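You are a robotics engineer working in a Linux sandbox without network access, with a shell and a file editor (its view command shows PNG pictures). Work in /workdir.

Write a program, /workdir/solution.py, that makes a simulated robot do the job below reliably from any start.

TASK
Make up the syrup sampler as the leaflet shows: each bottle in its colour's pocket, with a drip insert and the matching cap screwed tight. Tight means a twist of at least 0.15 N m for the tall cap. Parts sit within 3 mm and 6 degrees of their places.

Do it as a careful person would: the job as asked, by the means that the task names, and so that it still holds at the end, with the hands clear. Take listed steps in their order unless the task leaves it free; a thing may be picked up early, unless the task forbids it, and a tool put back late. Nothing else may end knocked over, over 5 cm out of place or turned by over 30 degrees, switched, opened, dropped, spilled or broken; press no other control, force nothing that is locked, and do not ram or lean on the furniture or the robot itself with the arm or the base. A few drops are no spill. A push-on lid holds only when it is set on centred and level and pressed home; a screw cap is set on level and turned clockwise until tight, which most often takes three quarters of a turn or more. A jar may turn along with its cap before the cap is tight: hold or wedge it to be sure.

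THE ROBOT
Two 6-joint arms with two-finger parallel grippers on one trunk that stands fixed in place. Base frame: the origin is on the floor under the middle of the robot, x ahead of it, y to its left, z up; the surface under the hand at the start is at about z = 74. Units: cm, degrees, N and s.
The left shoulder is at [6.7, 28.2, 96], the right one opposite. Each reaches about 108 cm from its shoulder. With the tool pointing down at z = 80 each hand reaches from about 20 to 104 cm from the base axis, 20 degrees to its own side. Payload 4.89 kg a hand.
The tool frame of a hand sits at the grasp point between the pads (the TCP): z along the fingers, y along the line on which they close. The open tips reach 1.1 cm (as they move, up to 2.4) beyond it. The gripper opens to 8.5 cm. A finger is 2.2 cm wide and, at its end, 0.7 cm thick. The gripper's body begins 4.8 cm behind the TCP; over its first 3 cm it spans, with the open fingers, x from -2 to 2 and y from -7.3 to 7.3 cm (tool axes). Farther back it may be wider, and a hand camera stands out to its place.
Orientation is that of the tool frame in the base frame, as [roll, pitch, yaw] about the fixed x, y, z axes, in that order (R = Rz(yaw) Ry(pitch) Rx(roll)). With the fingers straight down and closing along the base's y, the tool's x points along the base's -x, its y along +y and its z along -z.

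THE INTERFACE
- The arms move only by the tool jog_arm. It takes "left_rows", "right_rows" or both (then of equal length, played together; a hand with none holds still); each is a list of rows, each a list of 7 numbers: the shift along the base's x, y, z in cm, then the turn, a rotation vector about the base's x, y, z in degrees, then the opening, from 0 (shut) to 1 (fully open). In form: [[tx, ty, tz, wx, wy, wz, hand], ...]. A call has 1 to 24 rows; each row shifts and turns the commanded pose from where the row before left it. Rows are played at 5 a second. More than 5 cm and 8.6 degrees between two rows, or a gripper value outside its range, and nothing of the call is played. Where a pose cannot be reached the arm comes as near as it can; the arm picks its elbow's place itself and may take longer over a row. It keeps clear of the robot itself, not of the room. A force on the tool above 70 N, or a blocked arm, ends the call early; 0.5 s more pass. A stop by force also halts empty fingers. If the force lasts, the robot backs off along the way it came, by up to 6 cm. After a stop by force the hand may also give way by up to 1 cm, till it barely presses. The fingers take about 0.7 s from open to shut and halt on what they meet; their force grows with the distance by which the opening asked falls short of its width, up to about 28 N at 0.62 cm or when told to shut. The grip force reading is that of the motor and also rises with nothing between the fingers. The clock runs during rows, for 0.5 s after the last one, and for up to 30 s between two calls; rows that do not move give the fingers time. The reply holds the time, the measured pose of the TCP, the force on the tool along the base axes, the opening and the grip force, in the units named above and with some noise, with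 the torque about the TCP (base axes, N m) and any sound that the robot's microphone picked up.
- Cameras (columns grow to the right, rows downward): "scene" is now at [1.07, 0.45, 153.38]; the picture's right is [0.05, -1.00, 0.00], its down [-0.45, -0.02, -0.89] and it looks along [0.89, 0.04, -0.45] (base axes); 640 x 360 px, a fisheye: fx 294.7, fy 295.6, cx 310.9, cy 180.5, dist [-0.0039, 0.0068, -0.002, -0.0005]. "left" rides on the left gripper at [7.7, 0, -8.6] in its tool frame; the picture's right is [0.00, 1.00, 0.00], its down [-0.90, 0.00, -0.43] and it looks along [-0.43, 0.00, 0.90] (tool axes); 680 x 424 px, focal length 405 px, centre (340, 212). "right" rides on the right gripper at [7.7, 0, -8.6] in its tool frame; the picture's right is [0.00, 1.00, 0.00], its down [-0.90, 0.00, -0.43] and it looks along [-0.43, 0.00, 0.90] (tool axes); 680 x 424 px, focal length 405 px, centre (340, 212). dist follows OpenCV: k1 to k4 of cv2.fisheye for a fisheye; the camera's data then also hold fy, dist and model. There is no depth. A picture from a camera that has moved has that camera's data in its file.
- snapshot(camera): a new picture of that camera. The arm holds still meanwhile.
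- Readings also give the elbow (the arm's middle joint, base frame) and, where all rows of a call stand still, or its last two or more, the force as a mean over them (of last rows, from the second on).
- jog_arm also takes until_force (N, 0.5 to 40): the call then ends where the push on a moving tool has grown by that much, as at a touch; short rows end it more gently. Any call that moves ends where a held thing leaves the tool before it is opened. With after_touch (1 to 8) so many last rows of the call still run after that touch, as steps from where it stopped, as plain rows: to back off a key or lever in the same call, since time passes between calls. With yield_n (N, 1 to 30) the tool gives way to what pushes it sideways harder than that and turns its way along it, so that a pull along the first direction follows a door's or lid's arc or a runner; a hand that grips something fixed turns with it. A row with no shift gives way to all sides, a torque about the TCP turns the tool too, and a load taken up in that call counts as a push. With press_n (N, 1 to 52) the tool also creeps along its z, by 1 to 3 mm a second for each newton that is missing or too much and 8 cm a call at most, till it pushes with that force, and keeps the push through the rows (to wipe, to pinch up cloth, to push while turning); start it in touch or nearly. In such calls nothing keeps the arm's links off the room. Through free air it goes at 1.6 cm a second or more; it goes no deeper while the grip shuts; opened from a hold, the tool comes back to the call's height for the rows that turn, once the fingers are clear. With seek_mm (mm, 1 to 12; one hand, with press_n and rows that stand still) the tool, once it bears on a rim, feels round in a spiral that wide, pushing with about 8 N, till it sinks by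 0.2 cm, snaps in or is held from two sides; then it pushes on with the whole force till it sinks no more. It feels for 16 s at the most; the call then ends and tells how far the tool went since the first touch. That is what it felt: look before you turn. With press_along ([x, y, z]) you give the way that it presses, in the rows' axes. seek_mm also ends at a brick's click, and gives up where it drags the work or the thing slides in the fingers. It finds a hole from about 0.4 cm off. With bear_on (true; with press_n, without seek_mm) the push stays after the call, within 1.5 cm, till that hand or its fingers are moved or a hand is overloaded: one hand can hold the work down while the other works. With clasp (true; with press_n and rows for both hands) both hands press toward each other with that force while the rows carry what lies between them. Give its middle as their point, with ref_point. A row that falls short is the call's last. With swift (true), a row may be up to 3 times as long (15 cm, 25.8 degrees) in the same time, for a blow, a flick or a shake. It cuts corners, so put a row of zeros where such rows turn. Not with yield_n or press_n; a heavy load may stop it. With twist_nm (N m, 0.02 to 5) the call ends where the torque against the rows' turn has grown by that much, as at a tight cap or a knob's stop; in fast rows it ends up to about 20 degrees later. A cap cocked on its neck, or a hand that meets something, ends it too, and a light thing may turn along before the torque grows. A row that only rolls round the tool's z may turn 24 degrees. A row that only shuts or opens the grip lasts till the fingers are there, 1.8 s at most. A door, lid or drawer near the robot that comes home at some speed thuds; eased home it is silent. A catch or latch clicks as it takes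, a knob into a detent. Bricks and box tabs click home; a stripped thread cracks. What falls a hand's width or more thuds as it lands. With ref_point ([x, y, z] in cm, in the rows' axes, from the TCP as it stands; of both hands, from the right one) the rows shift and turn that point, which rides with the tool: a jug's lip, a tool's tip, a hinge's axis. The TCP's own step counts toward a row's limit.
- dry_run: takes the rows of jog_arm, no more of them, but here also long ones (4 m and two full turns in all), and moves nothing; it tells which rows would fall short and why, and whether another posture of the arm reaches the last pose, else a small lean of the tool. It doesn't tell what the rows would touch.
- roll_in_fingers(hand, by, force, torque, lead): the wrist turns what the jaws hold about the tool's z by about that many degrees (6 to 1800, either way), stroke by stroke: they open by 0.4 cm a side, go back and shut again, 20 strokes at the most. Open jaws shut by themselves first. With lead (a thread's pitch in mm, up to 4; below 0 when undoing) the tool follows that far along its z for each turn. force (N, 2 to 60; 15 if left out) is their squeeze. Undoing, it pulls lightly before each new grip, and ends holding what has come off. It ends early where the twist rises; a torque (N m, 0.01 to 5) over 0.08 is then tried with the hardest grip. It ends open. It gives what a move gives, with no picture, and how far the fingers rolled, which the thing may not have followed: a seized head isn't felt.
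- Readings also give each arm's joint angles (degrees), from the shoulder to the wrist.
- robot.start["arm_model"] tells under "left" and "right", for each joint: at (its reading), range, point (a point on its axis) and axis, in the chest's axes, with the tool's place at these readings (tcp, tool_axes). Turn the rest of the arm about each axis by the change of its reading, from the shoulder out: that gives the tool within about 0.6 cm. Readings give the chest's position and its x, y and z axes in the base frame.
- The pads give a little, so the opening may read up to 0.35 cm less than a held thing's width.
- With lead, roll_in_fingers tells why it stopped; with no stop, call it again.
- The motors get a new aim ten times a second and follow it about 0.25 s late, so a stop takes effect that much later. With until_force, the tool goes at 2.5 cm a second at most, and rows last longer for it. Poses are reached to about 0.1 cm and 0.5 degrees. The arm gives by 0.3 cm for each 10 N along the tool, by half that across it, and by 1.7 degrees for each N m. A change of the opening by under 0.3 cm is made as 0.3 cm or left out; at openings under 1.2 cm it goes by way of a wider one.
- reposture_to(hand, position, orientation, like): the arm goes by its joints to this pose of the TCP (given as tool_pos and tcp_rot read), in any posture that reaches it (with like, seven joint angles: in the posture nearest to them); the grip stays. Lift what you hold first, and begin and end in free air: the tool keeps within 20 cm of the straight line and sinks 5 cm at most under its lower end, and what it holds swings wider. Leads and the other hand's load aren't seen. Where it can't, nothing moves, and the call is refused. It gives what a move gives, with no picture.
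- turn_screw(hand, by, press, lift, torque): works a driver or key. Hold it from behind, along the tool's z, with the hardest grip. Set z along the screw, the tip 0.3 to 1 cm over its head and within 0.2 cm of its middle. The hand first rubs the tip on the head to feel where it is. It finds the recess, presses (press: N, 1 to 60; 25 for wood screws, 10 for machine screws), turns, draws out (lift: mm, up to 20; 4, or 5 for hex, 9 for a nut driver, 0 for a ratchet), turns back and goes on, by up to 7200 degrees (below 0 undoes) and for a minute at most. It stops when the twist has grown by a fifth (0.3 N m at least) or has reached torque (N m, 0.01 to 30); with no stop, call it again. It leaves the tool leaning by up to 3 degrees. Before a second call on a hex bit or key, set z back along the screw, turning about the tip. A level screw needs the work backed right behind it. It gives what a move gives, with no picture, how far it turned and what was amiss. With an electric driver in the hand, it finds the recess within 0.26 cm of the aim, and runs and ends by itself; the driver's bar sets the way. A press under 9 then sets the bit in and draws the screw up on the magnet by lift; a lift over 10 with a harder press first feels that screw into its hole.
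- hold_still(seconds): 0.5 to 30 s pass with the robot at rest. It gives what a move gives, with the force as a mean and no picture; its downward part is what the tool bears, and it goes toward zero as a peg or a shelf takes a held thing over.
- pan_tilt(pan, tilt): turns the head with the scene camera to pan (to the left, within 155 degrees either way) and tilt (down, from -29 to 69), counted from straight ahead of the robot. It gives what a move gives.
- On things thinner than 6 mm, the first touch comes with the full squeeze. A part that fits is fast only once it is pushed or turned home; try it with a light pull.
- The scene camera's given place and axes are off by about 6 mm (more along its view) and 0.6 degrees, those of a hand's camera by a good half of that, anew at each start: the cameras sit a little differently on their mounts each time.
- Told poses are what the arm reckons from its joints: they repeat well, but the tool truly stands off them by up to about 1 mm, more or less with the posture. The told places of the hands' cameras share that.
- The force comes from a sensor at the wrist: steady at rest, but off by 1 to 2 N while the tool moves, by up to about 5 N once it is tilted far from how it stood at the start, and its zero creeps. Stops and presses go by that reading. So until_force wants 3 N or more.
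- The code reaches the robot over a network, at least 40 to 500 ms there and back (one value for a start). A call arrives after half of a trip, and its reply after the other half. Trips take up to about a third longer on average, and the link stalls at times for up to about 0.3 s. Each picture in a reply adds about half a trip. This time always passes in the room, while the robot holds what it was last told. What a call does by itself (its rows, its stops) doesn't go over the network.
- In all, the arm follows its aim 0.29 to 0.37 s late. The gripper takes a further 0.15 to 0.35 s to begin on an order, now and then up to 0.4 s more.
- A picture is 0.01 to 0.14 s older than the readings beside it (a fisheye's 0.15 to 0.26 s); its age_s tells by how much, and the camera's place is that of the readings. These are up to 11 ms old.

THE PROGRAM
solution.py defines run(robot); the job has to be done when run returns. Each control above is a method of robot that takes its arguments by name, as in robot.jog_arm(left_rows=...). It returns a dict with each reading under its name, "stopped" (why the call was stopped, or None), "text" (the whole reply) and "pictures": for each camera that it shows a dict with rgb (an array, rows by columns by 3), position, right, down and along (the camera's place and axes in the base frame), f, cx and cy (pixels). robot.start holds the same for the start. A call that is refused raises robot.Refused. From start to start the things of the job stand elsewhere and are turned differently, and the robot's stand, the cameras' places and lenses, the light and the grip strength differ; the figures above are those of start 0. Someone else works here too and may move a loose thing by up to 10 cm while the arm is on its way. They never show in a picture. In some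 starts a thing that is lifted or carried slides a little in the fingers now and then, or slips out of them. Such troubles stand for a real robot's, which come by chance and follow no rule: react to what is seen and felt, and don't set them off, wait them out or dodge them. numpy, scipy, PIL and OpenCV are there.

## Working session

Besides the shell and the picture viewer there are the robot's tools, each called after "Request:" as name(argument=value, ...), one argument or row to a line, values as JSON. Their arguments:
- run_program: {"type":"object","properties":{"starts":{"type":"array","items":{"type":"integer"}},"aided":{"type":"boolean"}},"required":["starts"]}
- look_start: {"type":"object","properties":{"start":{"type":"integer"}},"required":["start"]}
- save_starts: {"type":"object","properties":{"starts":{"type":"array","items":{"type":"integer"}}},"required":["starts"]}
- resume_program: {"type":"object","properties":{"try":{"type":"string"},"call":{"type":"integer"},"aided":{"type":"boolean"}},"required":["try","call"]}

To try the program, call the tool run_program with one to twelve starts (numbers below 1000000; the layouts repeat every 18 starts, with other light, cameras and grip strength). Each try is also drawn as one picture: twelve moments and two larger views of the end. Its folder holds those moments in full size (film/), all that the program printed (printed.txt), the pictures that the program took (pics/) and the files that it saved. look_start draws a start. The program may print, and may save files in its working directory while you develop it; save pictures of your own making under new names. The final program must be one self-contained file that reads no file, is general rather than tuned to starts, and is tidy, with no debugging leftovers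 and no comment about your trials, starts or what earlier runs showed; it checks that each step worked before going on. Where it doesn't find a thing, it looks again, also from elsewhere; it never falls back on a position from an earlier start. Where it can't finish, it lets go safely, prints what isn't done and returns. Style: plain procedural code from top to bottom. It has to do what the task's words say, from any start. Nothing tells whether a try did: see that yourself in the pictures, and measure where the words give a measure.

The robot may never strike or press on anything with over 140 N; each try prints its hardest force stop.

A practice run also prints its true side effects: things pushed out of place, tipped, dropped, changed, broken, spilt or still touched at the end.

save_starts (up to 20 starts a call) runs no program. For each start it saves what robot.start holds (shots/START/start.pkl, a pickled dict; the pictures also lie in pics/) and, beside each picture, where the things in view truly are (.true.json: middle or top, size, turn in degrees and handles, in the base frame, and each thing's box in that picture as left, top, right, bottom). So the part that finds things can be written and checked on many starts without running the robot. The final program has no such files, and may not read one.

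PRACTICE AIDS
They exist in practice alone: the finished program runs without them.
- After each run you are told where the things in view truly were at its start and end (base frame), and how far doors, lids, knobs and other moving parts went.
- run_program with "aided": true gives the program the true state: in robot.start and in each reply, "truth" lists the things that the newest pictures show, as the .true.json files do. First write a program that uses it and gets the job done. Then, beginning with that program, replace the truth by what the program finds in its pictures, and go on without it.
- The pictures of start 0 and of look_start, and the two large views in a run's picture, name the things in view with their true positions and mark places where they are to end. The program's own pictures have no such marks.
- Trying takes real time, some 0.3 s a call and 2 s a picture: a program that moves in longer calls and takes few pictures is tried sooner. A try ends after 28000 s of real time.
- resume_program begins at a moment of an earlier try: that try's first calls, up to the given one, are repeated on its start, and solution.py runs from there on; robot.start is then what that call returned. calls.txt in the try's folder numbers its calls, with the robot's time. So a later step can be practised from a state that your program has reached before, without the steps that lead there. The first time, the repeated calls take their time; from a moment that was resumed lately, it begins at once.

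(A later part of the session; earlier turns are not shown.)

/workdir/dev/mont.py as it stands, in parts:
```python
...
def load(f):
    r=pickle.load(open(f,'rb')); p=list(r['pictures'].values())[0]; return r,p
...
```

View /workdir/tmp/a.png

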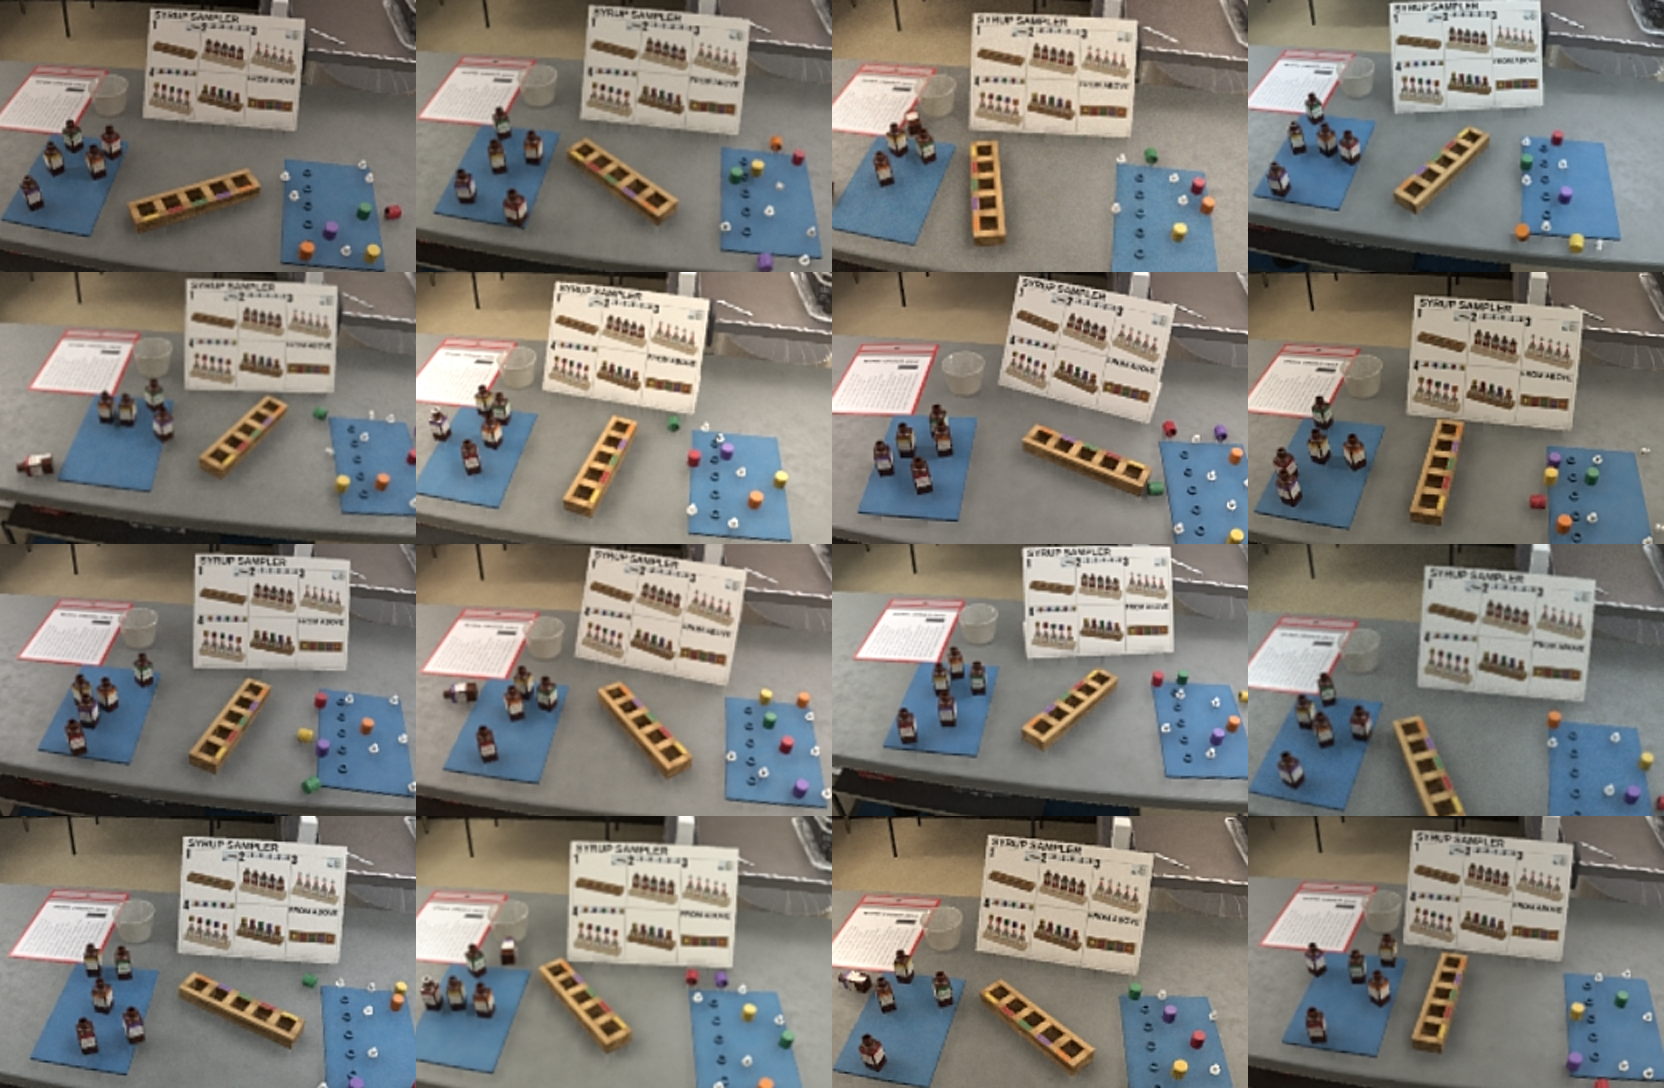

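```bash
cd /workdir; mkdir -p src
cat > dev/data.py <<'EOF'
import glob,pickle,numpy as np,cv2,sys
from scipy.spatial.transform import Rotation as Rot
np.set_printoptions(precision=3,suppress=True,linewidth=170)
RUNS={int(d.split('start')[1]):d for d in glob.glob('/workdir/runs/00[89]_*')}
def raw(s,name): return pickle.load(open(f'{RUNS[s]}/{name}.pkl','rb'))
def names(s,pat): return sorted(f.split('/')[-1][:-4] for f in glob.glob(f'{RUNS[s]}/{pat}.pkl'))
def alltruth(s):
    T={}
    for n in ['start']+names(s,'*_*'):
        for t in raw(s,n)['truth']: T.setdefault((t['name'],tuple(t['centre'])),t)
    return list(T.values())
def mont(ims,cols,out):
    h=max(i.shape[0] for i in ims); w=max(i.shape[1] for i in ims)
    ims=[np.pad(i,((0,h-i.shape[0]),(0,w-i.shape[1]),(0,0))) for i in ims]
    while len(ims)%cols: ims.append(np.zeros_like(ims[0]))
    cv2.imwrite(out,np.vstack([np.hstack(ims[i:i+cols]) for i in range(0,len(ims),cols)]))
EOF
cat > dev/m3.py <<'EOF'
import sys; sys.path.insert(0,'dev')
from data import *
def cam(p,x):
    c,M=np.array(p['position']),np.array([p['right'],p['down'],p['along']]).T
    return c+M@x[:3],M@Rot.from_rotvec(x[3:6]).as_matrix()
def rect(f,cal,o,ext,sc):
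    r=pickle.load(open(f,'rb')); p=list(r['pictures'].values())[0]; c,M=cam(p,np.load(cal))
    o=np.array(o); d=o-c; e=np.cross(d,[0,0,1]); e/=np.linalg.norm(e)
    return p,c,M,e
def circ(r,z,n=48):
    a=np.arange(n)*2*np.pi/n; return np.c_[r*np.cos(a),r*np.sin(a),np.full(n,z)]
def over(f,cal,o,curves,half,sc,yaw=0):
    p,c,M,e=rect(f,cal,o,0,0)
    pr=lambda X:(lambda q:q[:,:2]/q[:,2:]*404.8+[339.5,211.5])((X@Rot.from_euler('z',yaw,degrees=True).as_matrix().T+o-c)@M)
    m=np.vstack([pr(k) for k in curves]); m=((m.min(0)+m.max(0))/2).astype(int)-half
    im=cv2.resize(p['rgb'][m[1]:m[1]+2*half[1],m[0]:m[0]+2*half[0],::-1],None,fx=sc,fy=sc,interpolation=cv2.INTER_CUBIC)
    im=(255*(im/255)**.7).astype(np.uint8)
    for k in curves:
        u=(pr(k)-m+.5)*sc-.5; cv2.polylines(im,[(u*16).astype(np.int32)],True,(0,255,0),1,cv2.LINE_AA,4)
    return im[::-1,::-1]
d='runs/003_start0/'
sq=lambda z,h=1.8:np.array([[h,h,z],[-h,h,z],[-h,-h,z],[h,-h,z]])
lab=lambda z0,z1,w:np.array([[-1.8,w,z0],[-1.8,-w,z0],[-1.8,-w,z1],[-1.8,w,z1]])
B=[sq(0),sq(6.2),circ(1.7,6.2),circ(1.05,7.0),circ(1.05,8.6),circ(.65,8.6),lab(2.4,5.0,1.5),lab(5.0,5.9,1.5)]
I=[circ(.45,0),circ(.6,.3),circ(1,.9),circ(1,1.1),circ(.6,2.1),circ(.4,2.4),circ(.13,2.4)]
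C=[circ(1.45,0),circ(1.45,2.9),circ(1.3,3.1)]
ims=[over(d+'bot0.pkl','tmp/cal0L.npy',[60.8,54.8,74.8],B,np.array([50,85]),5,18),over(d+'bot1.pkl','tmp/cal0L.npy',[60.8,54.8,74.8],B,np.array([50,85]),5,18),
np.vstack([over(d+'ins0.pkl','tmp/cal0R.npy',[54.8,-11.1,74.8],I,np.array([40,35]),6),over(d+'ins3.pkl','tmp/cal0R.npy',[64.7,-23.6,74.8],C,np.array([48,48]),5)])]
mont(ims,3,'tmp/a.png')
EOF
python3 dev/m3.py
```

```text
(no output)
```

View /workdir/tmp/a.png

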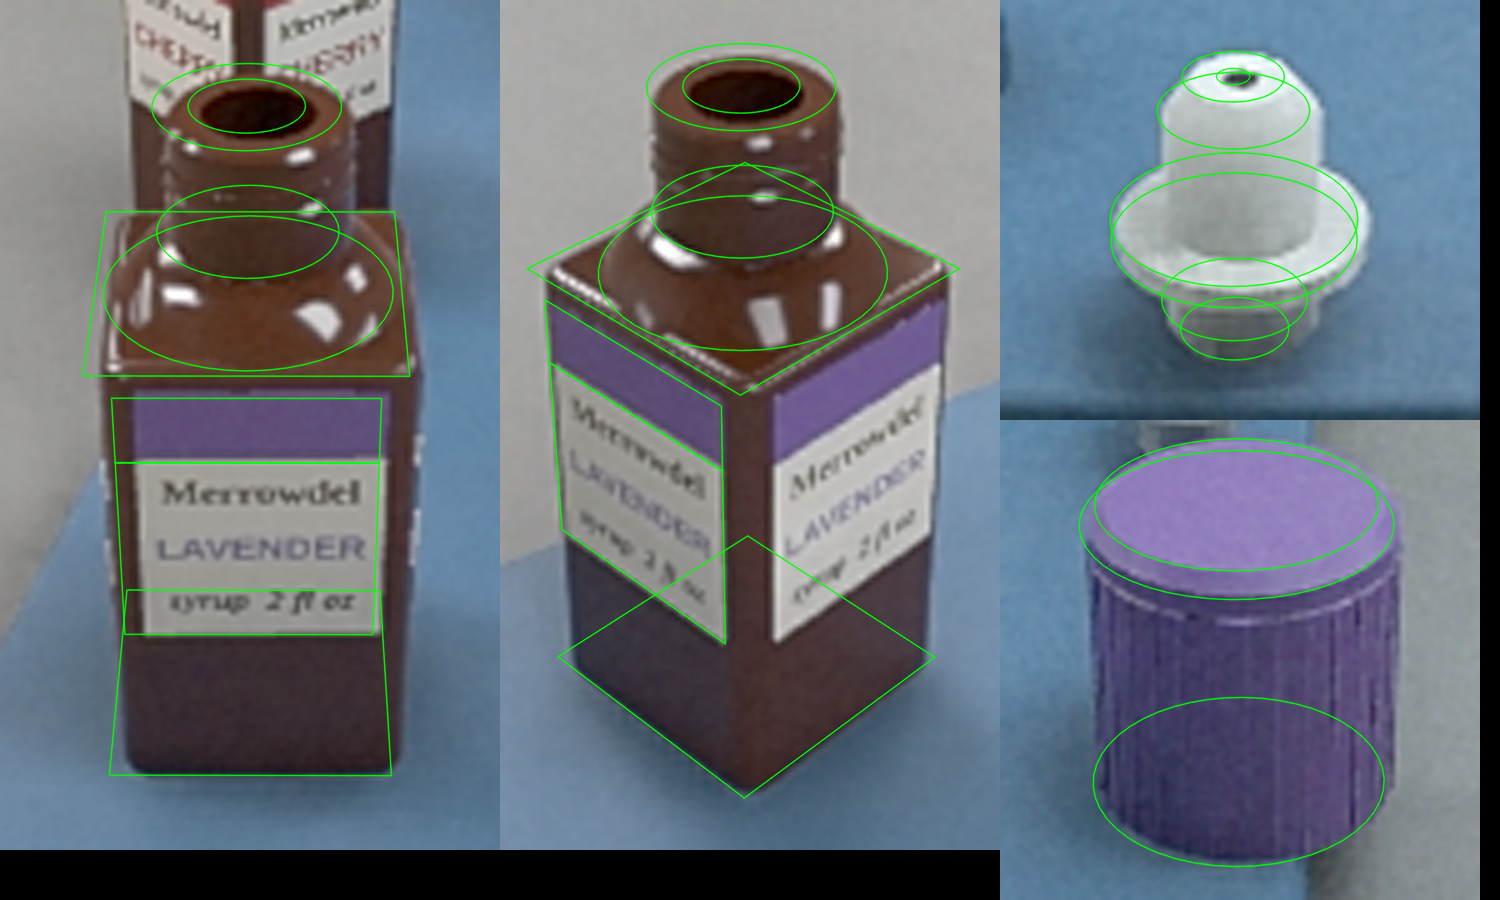

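```bash
cd /workdir && ls -la . dev src tmp | head -100 && cat dev/base.py && cat dev/data.py
```

```text
.:
total 48
drwxr-xr-x  9 agent agent 4096 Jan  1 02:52 .
drwxr-xr-x 22 root  root  4096 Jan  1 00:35 ..
drwxr-xr-x  2 agent agent 4096 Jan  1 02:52 dev
drwxr-xr-x  2 agent agent 4096 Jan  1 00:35 pics
drwxr-xr-x 24 agent agent 4096 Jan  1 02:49 runs
drwxr-xr-x 20 agent agent 4096 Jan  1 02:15 shots
-rw-r--r--  1 agent agent 6559 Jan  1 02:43 solution.py
drwxr-xr-x  2 agent agent 4096 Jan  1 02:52 src
drwxr-xr-x  3 agent agent 4096 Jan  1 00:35 start0
drwxr-xr-x  2 agent agent 4096 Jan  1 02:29 tmp

dev:
total 36
drwxr-xr-x 2 agent agent 4096 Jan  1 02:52 .
drwxr-xr-x 9 agent agent 4096 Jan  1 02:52 ..
-rw-r--r-- 1 agent agent 3840 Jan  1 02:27 base.py
-rw-r--r-- 1 agent agent  893 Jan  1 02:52 data.py
-rw-r--r-- 1 agent agent  597 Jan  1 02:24 k1.py
-rw-r--r-- 1 agent agent 2376 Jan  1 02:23 m1.py
-rw-r--r-- 1 agent agent 2610 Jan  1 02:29 m2.py
-rw-r--r-- 1 agent agent 1873 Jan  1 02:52 m3.py
-rw-r--r-- 1 agent agent  442 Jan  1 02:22 mont.py

src:
total 8
drwxr-xr-x 2 agent agent 4096 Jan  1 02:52 .
drwxr-xr-x 9 agent agent 4096 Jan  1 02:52 ..

tmp:
total 23748
drwxr-xr-x 2 agent agent    4096 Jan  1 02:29 .
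drwxr-xr-x 9 agent agent    4096 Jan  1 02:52 ..
-rw-r--r-- 1 agent agent 1338003 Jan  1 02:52 a.png
-rw-r--r-- 1 agent agent  845927 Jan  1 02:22 b.png
-rw-r--r-- 1 agent agent 1168916 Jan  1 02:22 c.png
-rw-r--r-- 1 agent agent     208 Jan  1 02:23 cal0L.npy
-rw-r--r-- 1 agent agent     200 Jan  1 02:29 cal0R.npy
-rw-r--r-- 1 agent agent 3535569 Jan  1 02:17 left0.png
-rw-r--r-- 1 agent agent 3455755 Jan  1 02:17 left1.png
-rw-r--r-- 1 agent agent 3343291 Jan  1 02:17 right0.png
-rw-r--r-- 1 agent agent 3297401 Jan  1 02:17 right1.png
-rw-r--r-- 1 agent agent 2527356 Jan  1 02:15 sc0.png
-rw-r--r-- 1 agent agent 2432068 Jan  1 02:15 sc1.png
-rw-r--r-- 1 agent agent 2334084 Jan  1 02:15 sc2.png
import numpy as np, cv2, time, pickle
from scipy.spatial.transform import Rotation as Rot

S = {}
UP = np.array([0.0, 0.0, 1.0])
CAMP = np.array([7.7, 0, -8.6])
CAMR = np.array([[0, 1, 0], [-0.9033, 0, -0.4291], [-0.4291, 0, 0.9033]]).T
SIDE = {'left': 1, 'right': -1}

def unit(v):
    return v / np.linalg.norm(v)

def pose(h):
    r = S['r']
    return np.array(r[h + '_tool_pos'], float), Rot.from_euler('xyz', r[h + '_tcp_rot'], degrees=True).as_matrix()

def down(yaw):
    return Rot.from_euler('xyz', [180, 0, 180 + yaw], degrees=True).as_matrix()

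def arm(h, p, z):
    s = SIDE[h]
    base = np.array([6, 42.0 * s, 96])
    w = p - 24.2 * z - base
    phi = np.arctan2(w[1], w[0]) + np.arcsin(13.4 * s / np.hypot(w[0], w[1]))
    u, n = np.array([np.cos(phi), np.sin(phi), 0]), np.array([-np.sin(phi), np.cos(phi), 0])
    a = unit(np.cross(z, n))
    r, hh = (w - 10 * a) @ u, (w - 10 * a)[2]
    d = np.hypot(r, hh)
    return u, n, a, d

def roll(h, p, R):
    u, n, a, d = arm(h, p, R[:, 2])
    return np.degrees(np.arctan2(np.cross(-a, R[:, 0]) @ R[:, 2], -a @ R[:, 0]))

def frame(h, p, z, rl):
    u, n, a, d = arm(h, p, z)
    x = Rot.from_rotvec(z * rl, degrees=True).apply(-a)
    return np.array([x, np.cross(z, x), z]).T

def call(name, **kw):
    r = getattr(S['robot'], name)(**kw)
    if 'left_tool_pos' in r:
        S['r'] = r
    return r

def init(robot):
    S['robot'] = robot
    S['r'] = robot.start
    S['g'] = {h: min(1.0, robot.start[h + '_opening'] / 8.5) if robot.start[h + '_finger_force'] < 10 else 0 for h in SIDE}

def go(h, p=None, R=None, g=None, step=4.0, turn=8.0, rest=0, **kw):
    p0, R0 = pose(h)
    p = p0 if p is None else np.array(p, float)
    R = R0 if R is None else R
    if g is not None:
        S['g'][h] = g
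    r0, r1 = roll(h, p0, R0), roll(h, p, R)
    ang = np.degrees(np.arccos(np.clip(R0[:, 2] @ R[:, 2], -1, 1)))
    n = int(max(1, np.ceil(np.linalg.norm(p - p0) / step), np.ceil(np.hypot(ang, r1 - r0) / turn)))
    while True:
        rows, pa, Ra = [], p0, R0
        for t in np.arange(1, n + 1) / n:
            pb = p0 + t * (p - p0)
            Rb = frame(h, pb, unit(R0[:, 2] + t * (R[:, 2] - R0[:, 2])), r0 + t * (r1 - r0))
            rows.append([*map(float, pb - pa), *map(float, Rot.from_matrix(Rb @ Ra.T).as_rotvec(degrees=True)), float(S['g'][h])])
            pa, Ra = pb, Rb
        if max(np.linalg.norm(r[3:6]) for r in rows) < 8.5:
            break
        n += 1
    rows += [[0.0] * 6 + [float(S['g'][h])]] * rest
    for i in range(0, len(rows), 24):
        r = call('jog_arm', **{h + '_rows': rows[i:i + 24]}, **kw)
        if 'reach' in r['text']:
            print('REACH', [l for l in r['text'].split('\n') if 'reach' in l])
        if r['stopped']:
            break
    return r

def cam_pose(eye, target, up):
    z = unit(np.array(target, float) - eye)
    x = unit(np.cross(z, up))
    R = np.array([x, np.cross(z, x), z]).T @ CAMR.T
    return np.array(eye) - R @ CAMP, R

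def look(h, target, dist, az, el, name, g=None):
    az, el = np.radians([az, el])
    d = np.array([np.cos(el) * np.cos(az), np.cos(el) * np.sin(az), -np.sin(el)])
    up = -np.array([np.sin(el) * np.cos(az), np.sin(el) * np.sin(az), np.cos(el)])
    p, R = cam_pose(np.array(target) - dist * d, target, up)
    go(h, p, R, g, rest=2)
    snap(h, name)

def show(r, h, tag=''):
    print(tag, r['time_s'], r[h + '_tool_pos'], r[h + '_tcp_rot'], 'F', r[h + '_ft_force'], 'T', r[h + '_wrist_torque'], 'o', r[h + '_opening'], r[h + '_finger_force'],
          [l[:200] for l in r['text'].split('\n') if not l.startswith(('left_', 'right_', 'chest', 'head', 'time_s', 'left joints allow', 'right joints allow'))])

def snap(h, name=None):
    r = call('snapshot', camera=h)
    if name:
        pickle.dump({**S['r'], **r}, open(name + '.pkl', 'wb'))
    return r
import glob,pickle,numpy as np,cv2,sys
from scipy.spatial.transform import Rotation as Rot
np.set_printoptions(precision=3,suppress=True,linewidth=170)
RUNS={int(d.split('start')[1]):d for d in glob.glob('/workdir/runs/00[89]_*')}
def raw(s,name): return pickle.load(open(f'{RUNS[s]}/{name}.pkl','rb'))
def names(s,pat): return sorted(f.split('/')[-1][:-4] for f in glob.glob(f'{RUNS[s]}/{pat}.pkl'))
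def alltruth(s):
    T={}
    for n in ['start']+names(s,'*_*'):
        for t in raw(s,n)['truth']: T.setdefault((t['name'],tuple(t['centre'])),t)
    return list(T.values())
def mont(ims,cols,out):
    h=max(i.shape[0] for i in ims); w=max(i.shape[1] for i in ims)
    ims=[np.pad(i,((0,h-i.shape[0]),(0,w-i.shape[1]),(0,0))) for i in ims]
    while len(ims)%cols: ims.append(np.zeros_like(ims[0]))
    cv2.imwrite(out,np.vstack([np.hstack(ims[i:i+cols]) for i in range(0,len(ims),cols)]))
```

```bash
cd /workdir && cat solution.py && ls runs runs/009_start20 && nproc && free -g && python3 -c "import numpy, scipy, cv2; print(numpy.__version__, scipy.__version__, cv2.__version__)"; python3 --version
```

```text
import numpy as np, cv2, time, pickle
from scipy.spatial.transform import Rotation as Rot

S = {}
UP = np.array([0.0, 0.0, 1.0])
CAMP = np.array([7.7, 0, -8.6])
CAMR = np.array([[0, 1, 0], [-0.9033, 0, -0.4291], [-0.4291, 0, 0.9033]]).T
SIDE = {'left': 1, 'right': -1}

def unit(v):
    return v / np.linalg.norm(v)

def pose(h):
    r = S['r']
    return np.array(r[h + '_tool_pos'], float), Rot.from_euler('xyz', r[h + '_tcp_rot'], degrees=True).as_matrix()

def down(yaw):
    return Rot.from_euler('xyz', [180, 0, 180 + yaw], degrees=True).as_matrix()

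def arm(h, p, z):
    s = SIDE[h]
    base = np.array([6, 42.0 * s, 96])
    w = p - 24.2 * z - base
    phi = np.arctan2(w[1], w[0]) + np.arcsin(13.4 * s / np.hypot(w[0], w[1]))
    u, n = np.array([np.cos(phi), np.sin(phi), 0]), np.array([-np.sin(phi), np.cos(phi), 0])
    a = unit(np.cross(z, n))
    r, hh = (w - 10 * a) @ u, (w - 10 * a)[2]
    d = np.hypot(r, hh)
    return u, n, a, d

def roll(h, p, R):
    u, n, a, d = arm(h, p, R[:, 2])
    return np.degrees(np.arctan2(np.cross(-a, R[:, 0]) @ R[:, 2], -a @ R[:, 0]))

def frame(h, p, z, rl):
    u, n, a, d = arm(h, p, z)
    x = Rot.from_rotvec(z * rl, degrees=True).apply(-a)
    return np.array([x, np.cross(z, x), z]).T

def call(name, **kw):
    r = getattr(S['robot'], name)(**kw)
    if 'left_tool_pos' in r:
        S['r'] = r
    return r

def init(robot):
    S['robot'] = robot
    S['r'] = robot.start
    S['g'] = {h: min(1.0, robot.start[h + '_opening'] / 8.5) if robot.start[h + '_finger_force'] < 10 else 0 for h in SIDE}

def go(h, p=None, R=None, g=None, step=4.0, turn=8.0, rest=0, **kw):
    p0, R0 = pose(h)
    p = p0 if p is None else np.array(p, float)
    R = R0 if R is None else R
    if g is not None:
        S['g'][h] = g
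    r0, r1 = roll(h, p0, R0), roll(h, p, R)
    ang = np.degrees(np.arccos(np.clip(R0[:, 2] @ R[:, 2], -1, 1)))
    n = int(max(1, np.ceil(np.linalg.norm(p - p0) / step), np.ceil(np.hypot(ang, r1 - r0) / turn)))
    while True:
        rows, pa, Ra = [], p0, R0
        for t in np.arange(1, n + 1) / n:
            pb = p0 + t * (p - p0)
            Rb = frame(h, pb, unit(R0[:, 2] + t * (R[:, 2] - R0[:, 2])), r0 + t * (r1 - r0))
            rows.append([*map(float, pb - pa), *map(float, Rot.from_matrix(Rb @ Ra.T).as_rotvec(degrees=True)), float(S['g'][h])])
            pa, Ra = pb, Rb
        if max(np.linalg.norm(r[3:6]) for r in rows) < 8.5:
            break
        n += 1
    rows += [[0.0] * 6 + [float(S['g'][h])]] * rest
    for i in range(0, len(rows), 24):
        r = call('jog_arm', **{h + '_rows': rows[i:i + 24]}, **kw)
        if 'reach' in r['text']:
            print('REACH', [l for l in r['text'].split('\n') if 'reach' in l])
        if r['stopped']:
            break
    return r

def cam_pose(eye, target, up):
    z = unit(np.array(target, float) - eye)
    x = unit(np.cross(z, up))
    R = np.array([x, np.cross(z, x), z]).T @ CAMR.T
    return np.array(eye) - R @ CAMP, R

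def look(h, target, dist, az, el, name, g=None):
    az, el = np.radians([az, el])
    d = np.array([np.cos(el) * np.cos(az), np.cos(el) * np.sin(az), -np.sin(el)])
    up = -np.array([np.sin(el) * np.cos(az), np.sin(el) * np.sin(az), np.cos(el)])
    p, R = cam_pose(np.array(target) - dist * d, target, up)
    go(h, p, R, g, rest=2)
    snap(h, name)

def show(r, h, tag=''):
    print(tag, r['time_s'], r[h + '_tool_pos'], r[h + '_tcp_rot'], 'F', r[h + '_ft_force'], 'T', r[h + '_wrist_torque'], 'o', r[h + '_opening'], r[h + '_finger_force'],
          [l[:200] for l in r['text'].split('\n') if not l.startswith(('left_', 'right_', 'chest', 'head', 'time_s', 'left joints allow', 'right joints allow'))])

def snap(h, name=None):
    r = call('snapshot', camera=h)
    if name:
        pickle.dump({**S['r'], **r}, open(name + '.pkl', 'wb'))
    return r

def reach_pose(h, p, yaw):
    p = np.array(p, float)
    out = unit(np.array([p[0] - 6, p[1] - 42 * SIDE[h], 0]))
    for lean in range(0, 50, 3):
        Q = Rot.from_rotvec(np.cross(out, UP) * lean, degrees=True).as_matrix()
        R = Q @ down(yaw)
        if arm(h, p, R[:, 2])[3] < 80:
            break
    return p, R

def spin(h, by):
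    z = pose(h)[1][:, 2]
    n = int(np.ceil(abs(by) / 23))
    call('jog_arm', **{h + '_rows': [[0, 0, 0, *map(float, z * by / n), float(S['g'][h])]] * n + [[0] * 6 + [float(S['g'][h])]]})

def run(robot):
    init(robot)
    T = {}
    park = {'left': [42, 58, 112], 'right': [42, -48, 112]}
    def keep(r):
        for t in r['truth']:
            if 'board' in t['name'] or 'caddy' in t['name'] or 'leaflet' in t['name']:
                T[t['name']] = t
    keep(robot.start)
    things = robot.start['truth']
    go('right', park['right'], step=4.9)
    for h in ('left', 'right'):
        for i, y in enumerate([45, 15] if h == 'left' else [-30, 0]):
            go(h, [48, y, 115], down(0), g=0.0, step=4.9, rest=1)
            keep(snap(h, f'{h}_over{i}'))
        name = 'bottle board' if h == 'left' else 'cap board'
        mine = [t for t in things if ('bottle' in t['name']) == (h == 'left') and 'caddy' not in t['name'] and 'board' not in t['name']]
        c = np.array(T[name]['centre'] if name in T else np.mean([t['centre'] for t in mine], 0))
        for i, (dx, dy) in enumerate([(-20, -4), (-2, 4)]):
            go(h, *reach_pose(h, [c[0] + dx, c[1] + dy, 102], 0), step=4.9, rest=1)
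            keep(snap(h, f'{h}_board{i}'))
        odd = [t for t in mine if t['tilt'] > 10]
        for key in ('bottle', 'cap', 'insert'):
            odd += [t for t in mine if key in t['name'] and t['tilt'] <= 10][:1]
        for i, t in enumerate(odd):
            c = np.array(t['centre'])
            p = [c[0] - 3, c[1], 90] if h == 'left' else [c[0], c[1], 82.5]
            go(h, *reach_pose(h, np.add(p, [0, 0, 5]), -45), g=1.0, step=4.9)
            go(h, *reach_pose(h, p, -45), rest=1)
            keep(snap(h, f'{h}_near{i}a'))
            spin(h, -90)
            keep(snap(h, f'{h}_near{i}b'))
            go(h, pose(h)[0] + [0, 0, 6])
        c = np.array(T['sampler caddy']['centre'])
        p, R = reach_pose(h, [c[0] - 4, c[1], 92], 0)
        go(h, pose(h)[0] * [1, 1, 0] + [0, 0, 98])
        go(h, p, frame(h, p, R[:, 2], -110), step=4.9, rest=1)
        for i in range(3):
            if i:
                spin(h, 110)
            keep(snap(h, f'{h}_cal{i}'))
        go(h, park[h], down(0), step=4.9)
    call('pan_tilt', pan=8, tilt=38)
    keep(snap('scene', 'scene'))
    pickle.dump({**robot.start, 'T': T}, open('start.pkl', 'wb'))
runs:
002_start0
003_start0
004_start0
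005_start0
006_start0
007_start0
008_start19
008_start21
008_start22
008_start23
009_start20
009_start24
009_start25
009_start26
009_start27
009_start28
009_start29
009_start31
009_start32
009_start33
009_start34
009_start35

runs/009_start20:
calls.txt
film
film.png
left_board0.pkl
left_board1.pkl
left_cal0.pkl
left_cal1.pkl
left_cal2.pkl
left_near0a.pkl
left_near0b.pkl
left_over0.pkl
left_over1.pkl
pics
printed.txt
right_board0.pkl
right_board1.pkl
right_cal0.pkl
right_cal1.pkl
right_cal2.pkl
right_near0a.pkl
right_near0b.pkl
right_near1a.pkl
right_near1b.pkl
right_near2a.pkl
right_near2b.pkl
right_near3a.pkl
right_near3b.pkl
right_over0.pkl
right_over1.pkl
scene.pkl
solution.py
start.pkl
2
               total        used        free      shared  buff/cache   available
Mem:               3           0           3           0           0           3
Swap:              0           0           0
2.3.5 1.16.1 4.12.0
Python 3.13.15
```

View /workdir/start0/pics/000_scene.png

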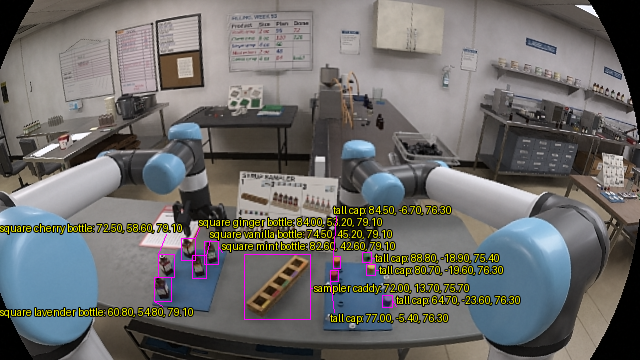

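```bash
cd /workdir && cat dev/m3.py && cat > dev/v1.py <<'EOF'
import sys; sys.path.insert(0,'/workdir/dev')
from data import *
s=int(sys.argv[1]); pats=sys.argv[2:]
ims=[]
for p in pats:
    for n in names(s,p):
        r=raw(s,n); pic=list(r['pictures'].values())[0]
        im=np.ascontiguousarray(pic['rgb'][...,::-1]); cv2.putText(im,f'{s} {n}',(5,15),0,0.5,(0,0,255),1); ims.append(im)
mont(ims,3,'/workdir/tmp/a.png')
EOF
python3 dev/v1.py 21 'left_over*' 'left_board*' 'right_over*' 'right_board*' scene
```

```text
import sys; sys.path.insert(0,'dev')
from data import *
def cam(p,x):
    c,M=np.array(p['position']),np.array([p['right'],p['down'],p['along']]).T
    return c+M@x[:3],M@Rot.from_rotvec(x[3:6]).as_matrix()
def rect(f,cal,o,ext,sc):
    r=pickle.load(open(f,'rb')); p=list(r['pictures'].values())[0]; c,M=cam(p,np.load(cal))
    o=np.array(o); d=o-c; e=np.cross(d,[0,0,1]); e/=np.linalg.norm(e)
    return p,c,M,e
def circ(r,z,n=48):
    a=np.arange(n)*2*np.pi/n; return np.c_[r*np.cos(a),r*np.sin(a),np.full(n,z)]
def over(f,cal,o,curves,half,sc,yaw=0):
    p,c,M,e=rect(f,cal,o,0,0)
    pr=lambda X:(lambda q:q[:,:2]/q[:,2:]*404.8+[339.5,211.5])((X@Rot.from_euler('z',yaw,degrees=True).as_matrix().T+o-c)@M)
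    m=np.vstack([pr(k) for k in curves]); m=((m.min(0)+m.max(0))/2).astype(int)-half
    im=cv2.resize(p['rgb'][m[1]:m[1]+2*half[1],m[0]:m[0]+2*half[0],::-1],None,fx=sc,fy=sc,interpolation=cv2.INTER_CUBIC)
    im=(255*(im/255)**.7).astype(np.uint8)
    for k in curves:
        u=(pr(k)-m+.5)*sc-.5; cv2.polylines(im,[(u*16).astype(np.int32)],True,(0,255,0),1,cv2.LINE_AA,4)
    return im[::-1,::-1]
d='runs/003_start0/'
sq=lambda z,h=1.8:np.array([[h,h,z],[-h,h,z],[-h,-h,z],[h,-h,z]])
lab=lambda z0,z1,w:np.array([[-1.8,w,z0],[-1.8,-w,z0],[-1.8,-w,z1],[-1.8,w,z1]])
B=[sq(0),sq(6.2),circ(1.7,6.2),circ(1.05,7.0),circ(1.05,8.6),circ(.65,8.6),lab(2.4,5.0,1.5),lab(5.0,5.9,1.5)]
I=[circ(.45,0),circ(.6,.3),circ(1,.9),circ(1,1.1),circ(.6,2.1),circ(.4,2.4),circ(.13,2.4)]
C=[circ(1.45,0),circ(1.45,2.9),circ(1.3,3.1)]
ims=[over(d+'bot0.pkl','tmp/cal0L.npy',[60.8,54.8,74.8],B,np.array([50,85]),5,18),over(d+'bot1.pkl','tmp/cal0L.npy',[60.8,54.8,74.8],B,np.array([50,85]),5,18),
np.vstack([over(d+'ins0.pkl','tmp/cal0R.npy',[54.8,-11.1,74.8],I,np.array([40,35]),6),over(d+'ins3.pkl','tmp/cal0R.npy',[64.7,-23.6,74.8],C,np.array([48,48]),5)])]
mont(ims,3,'tmp/a.png')
```

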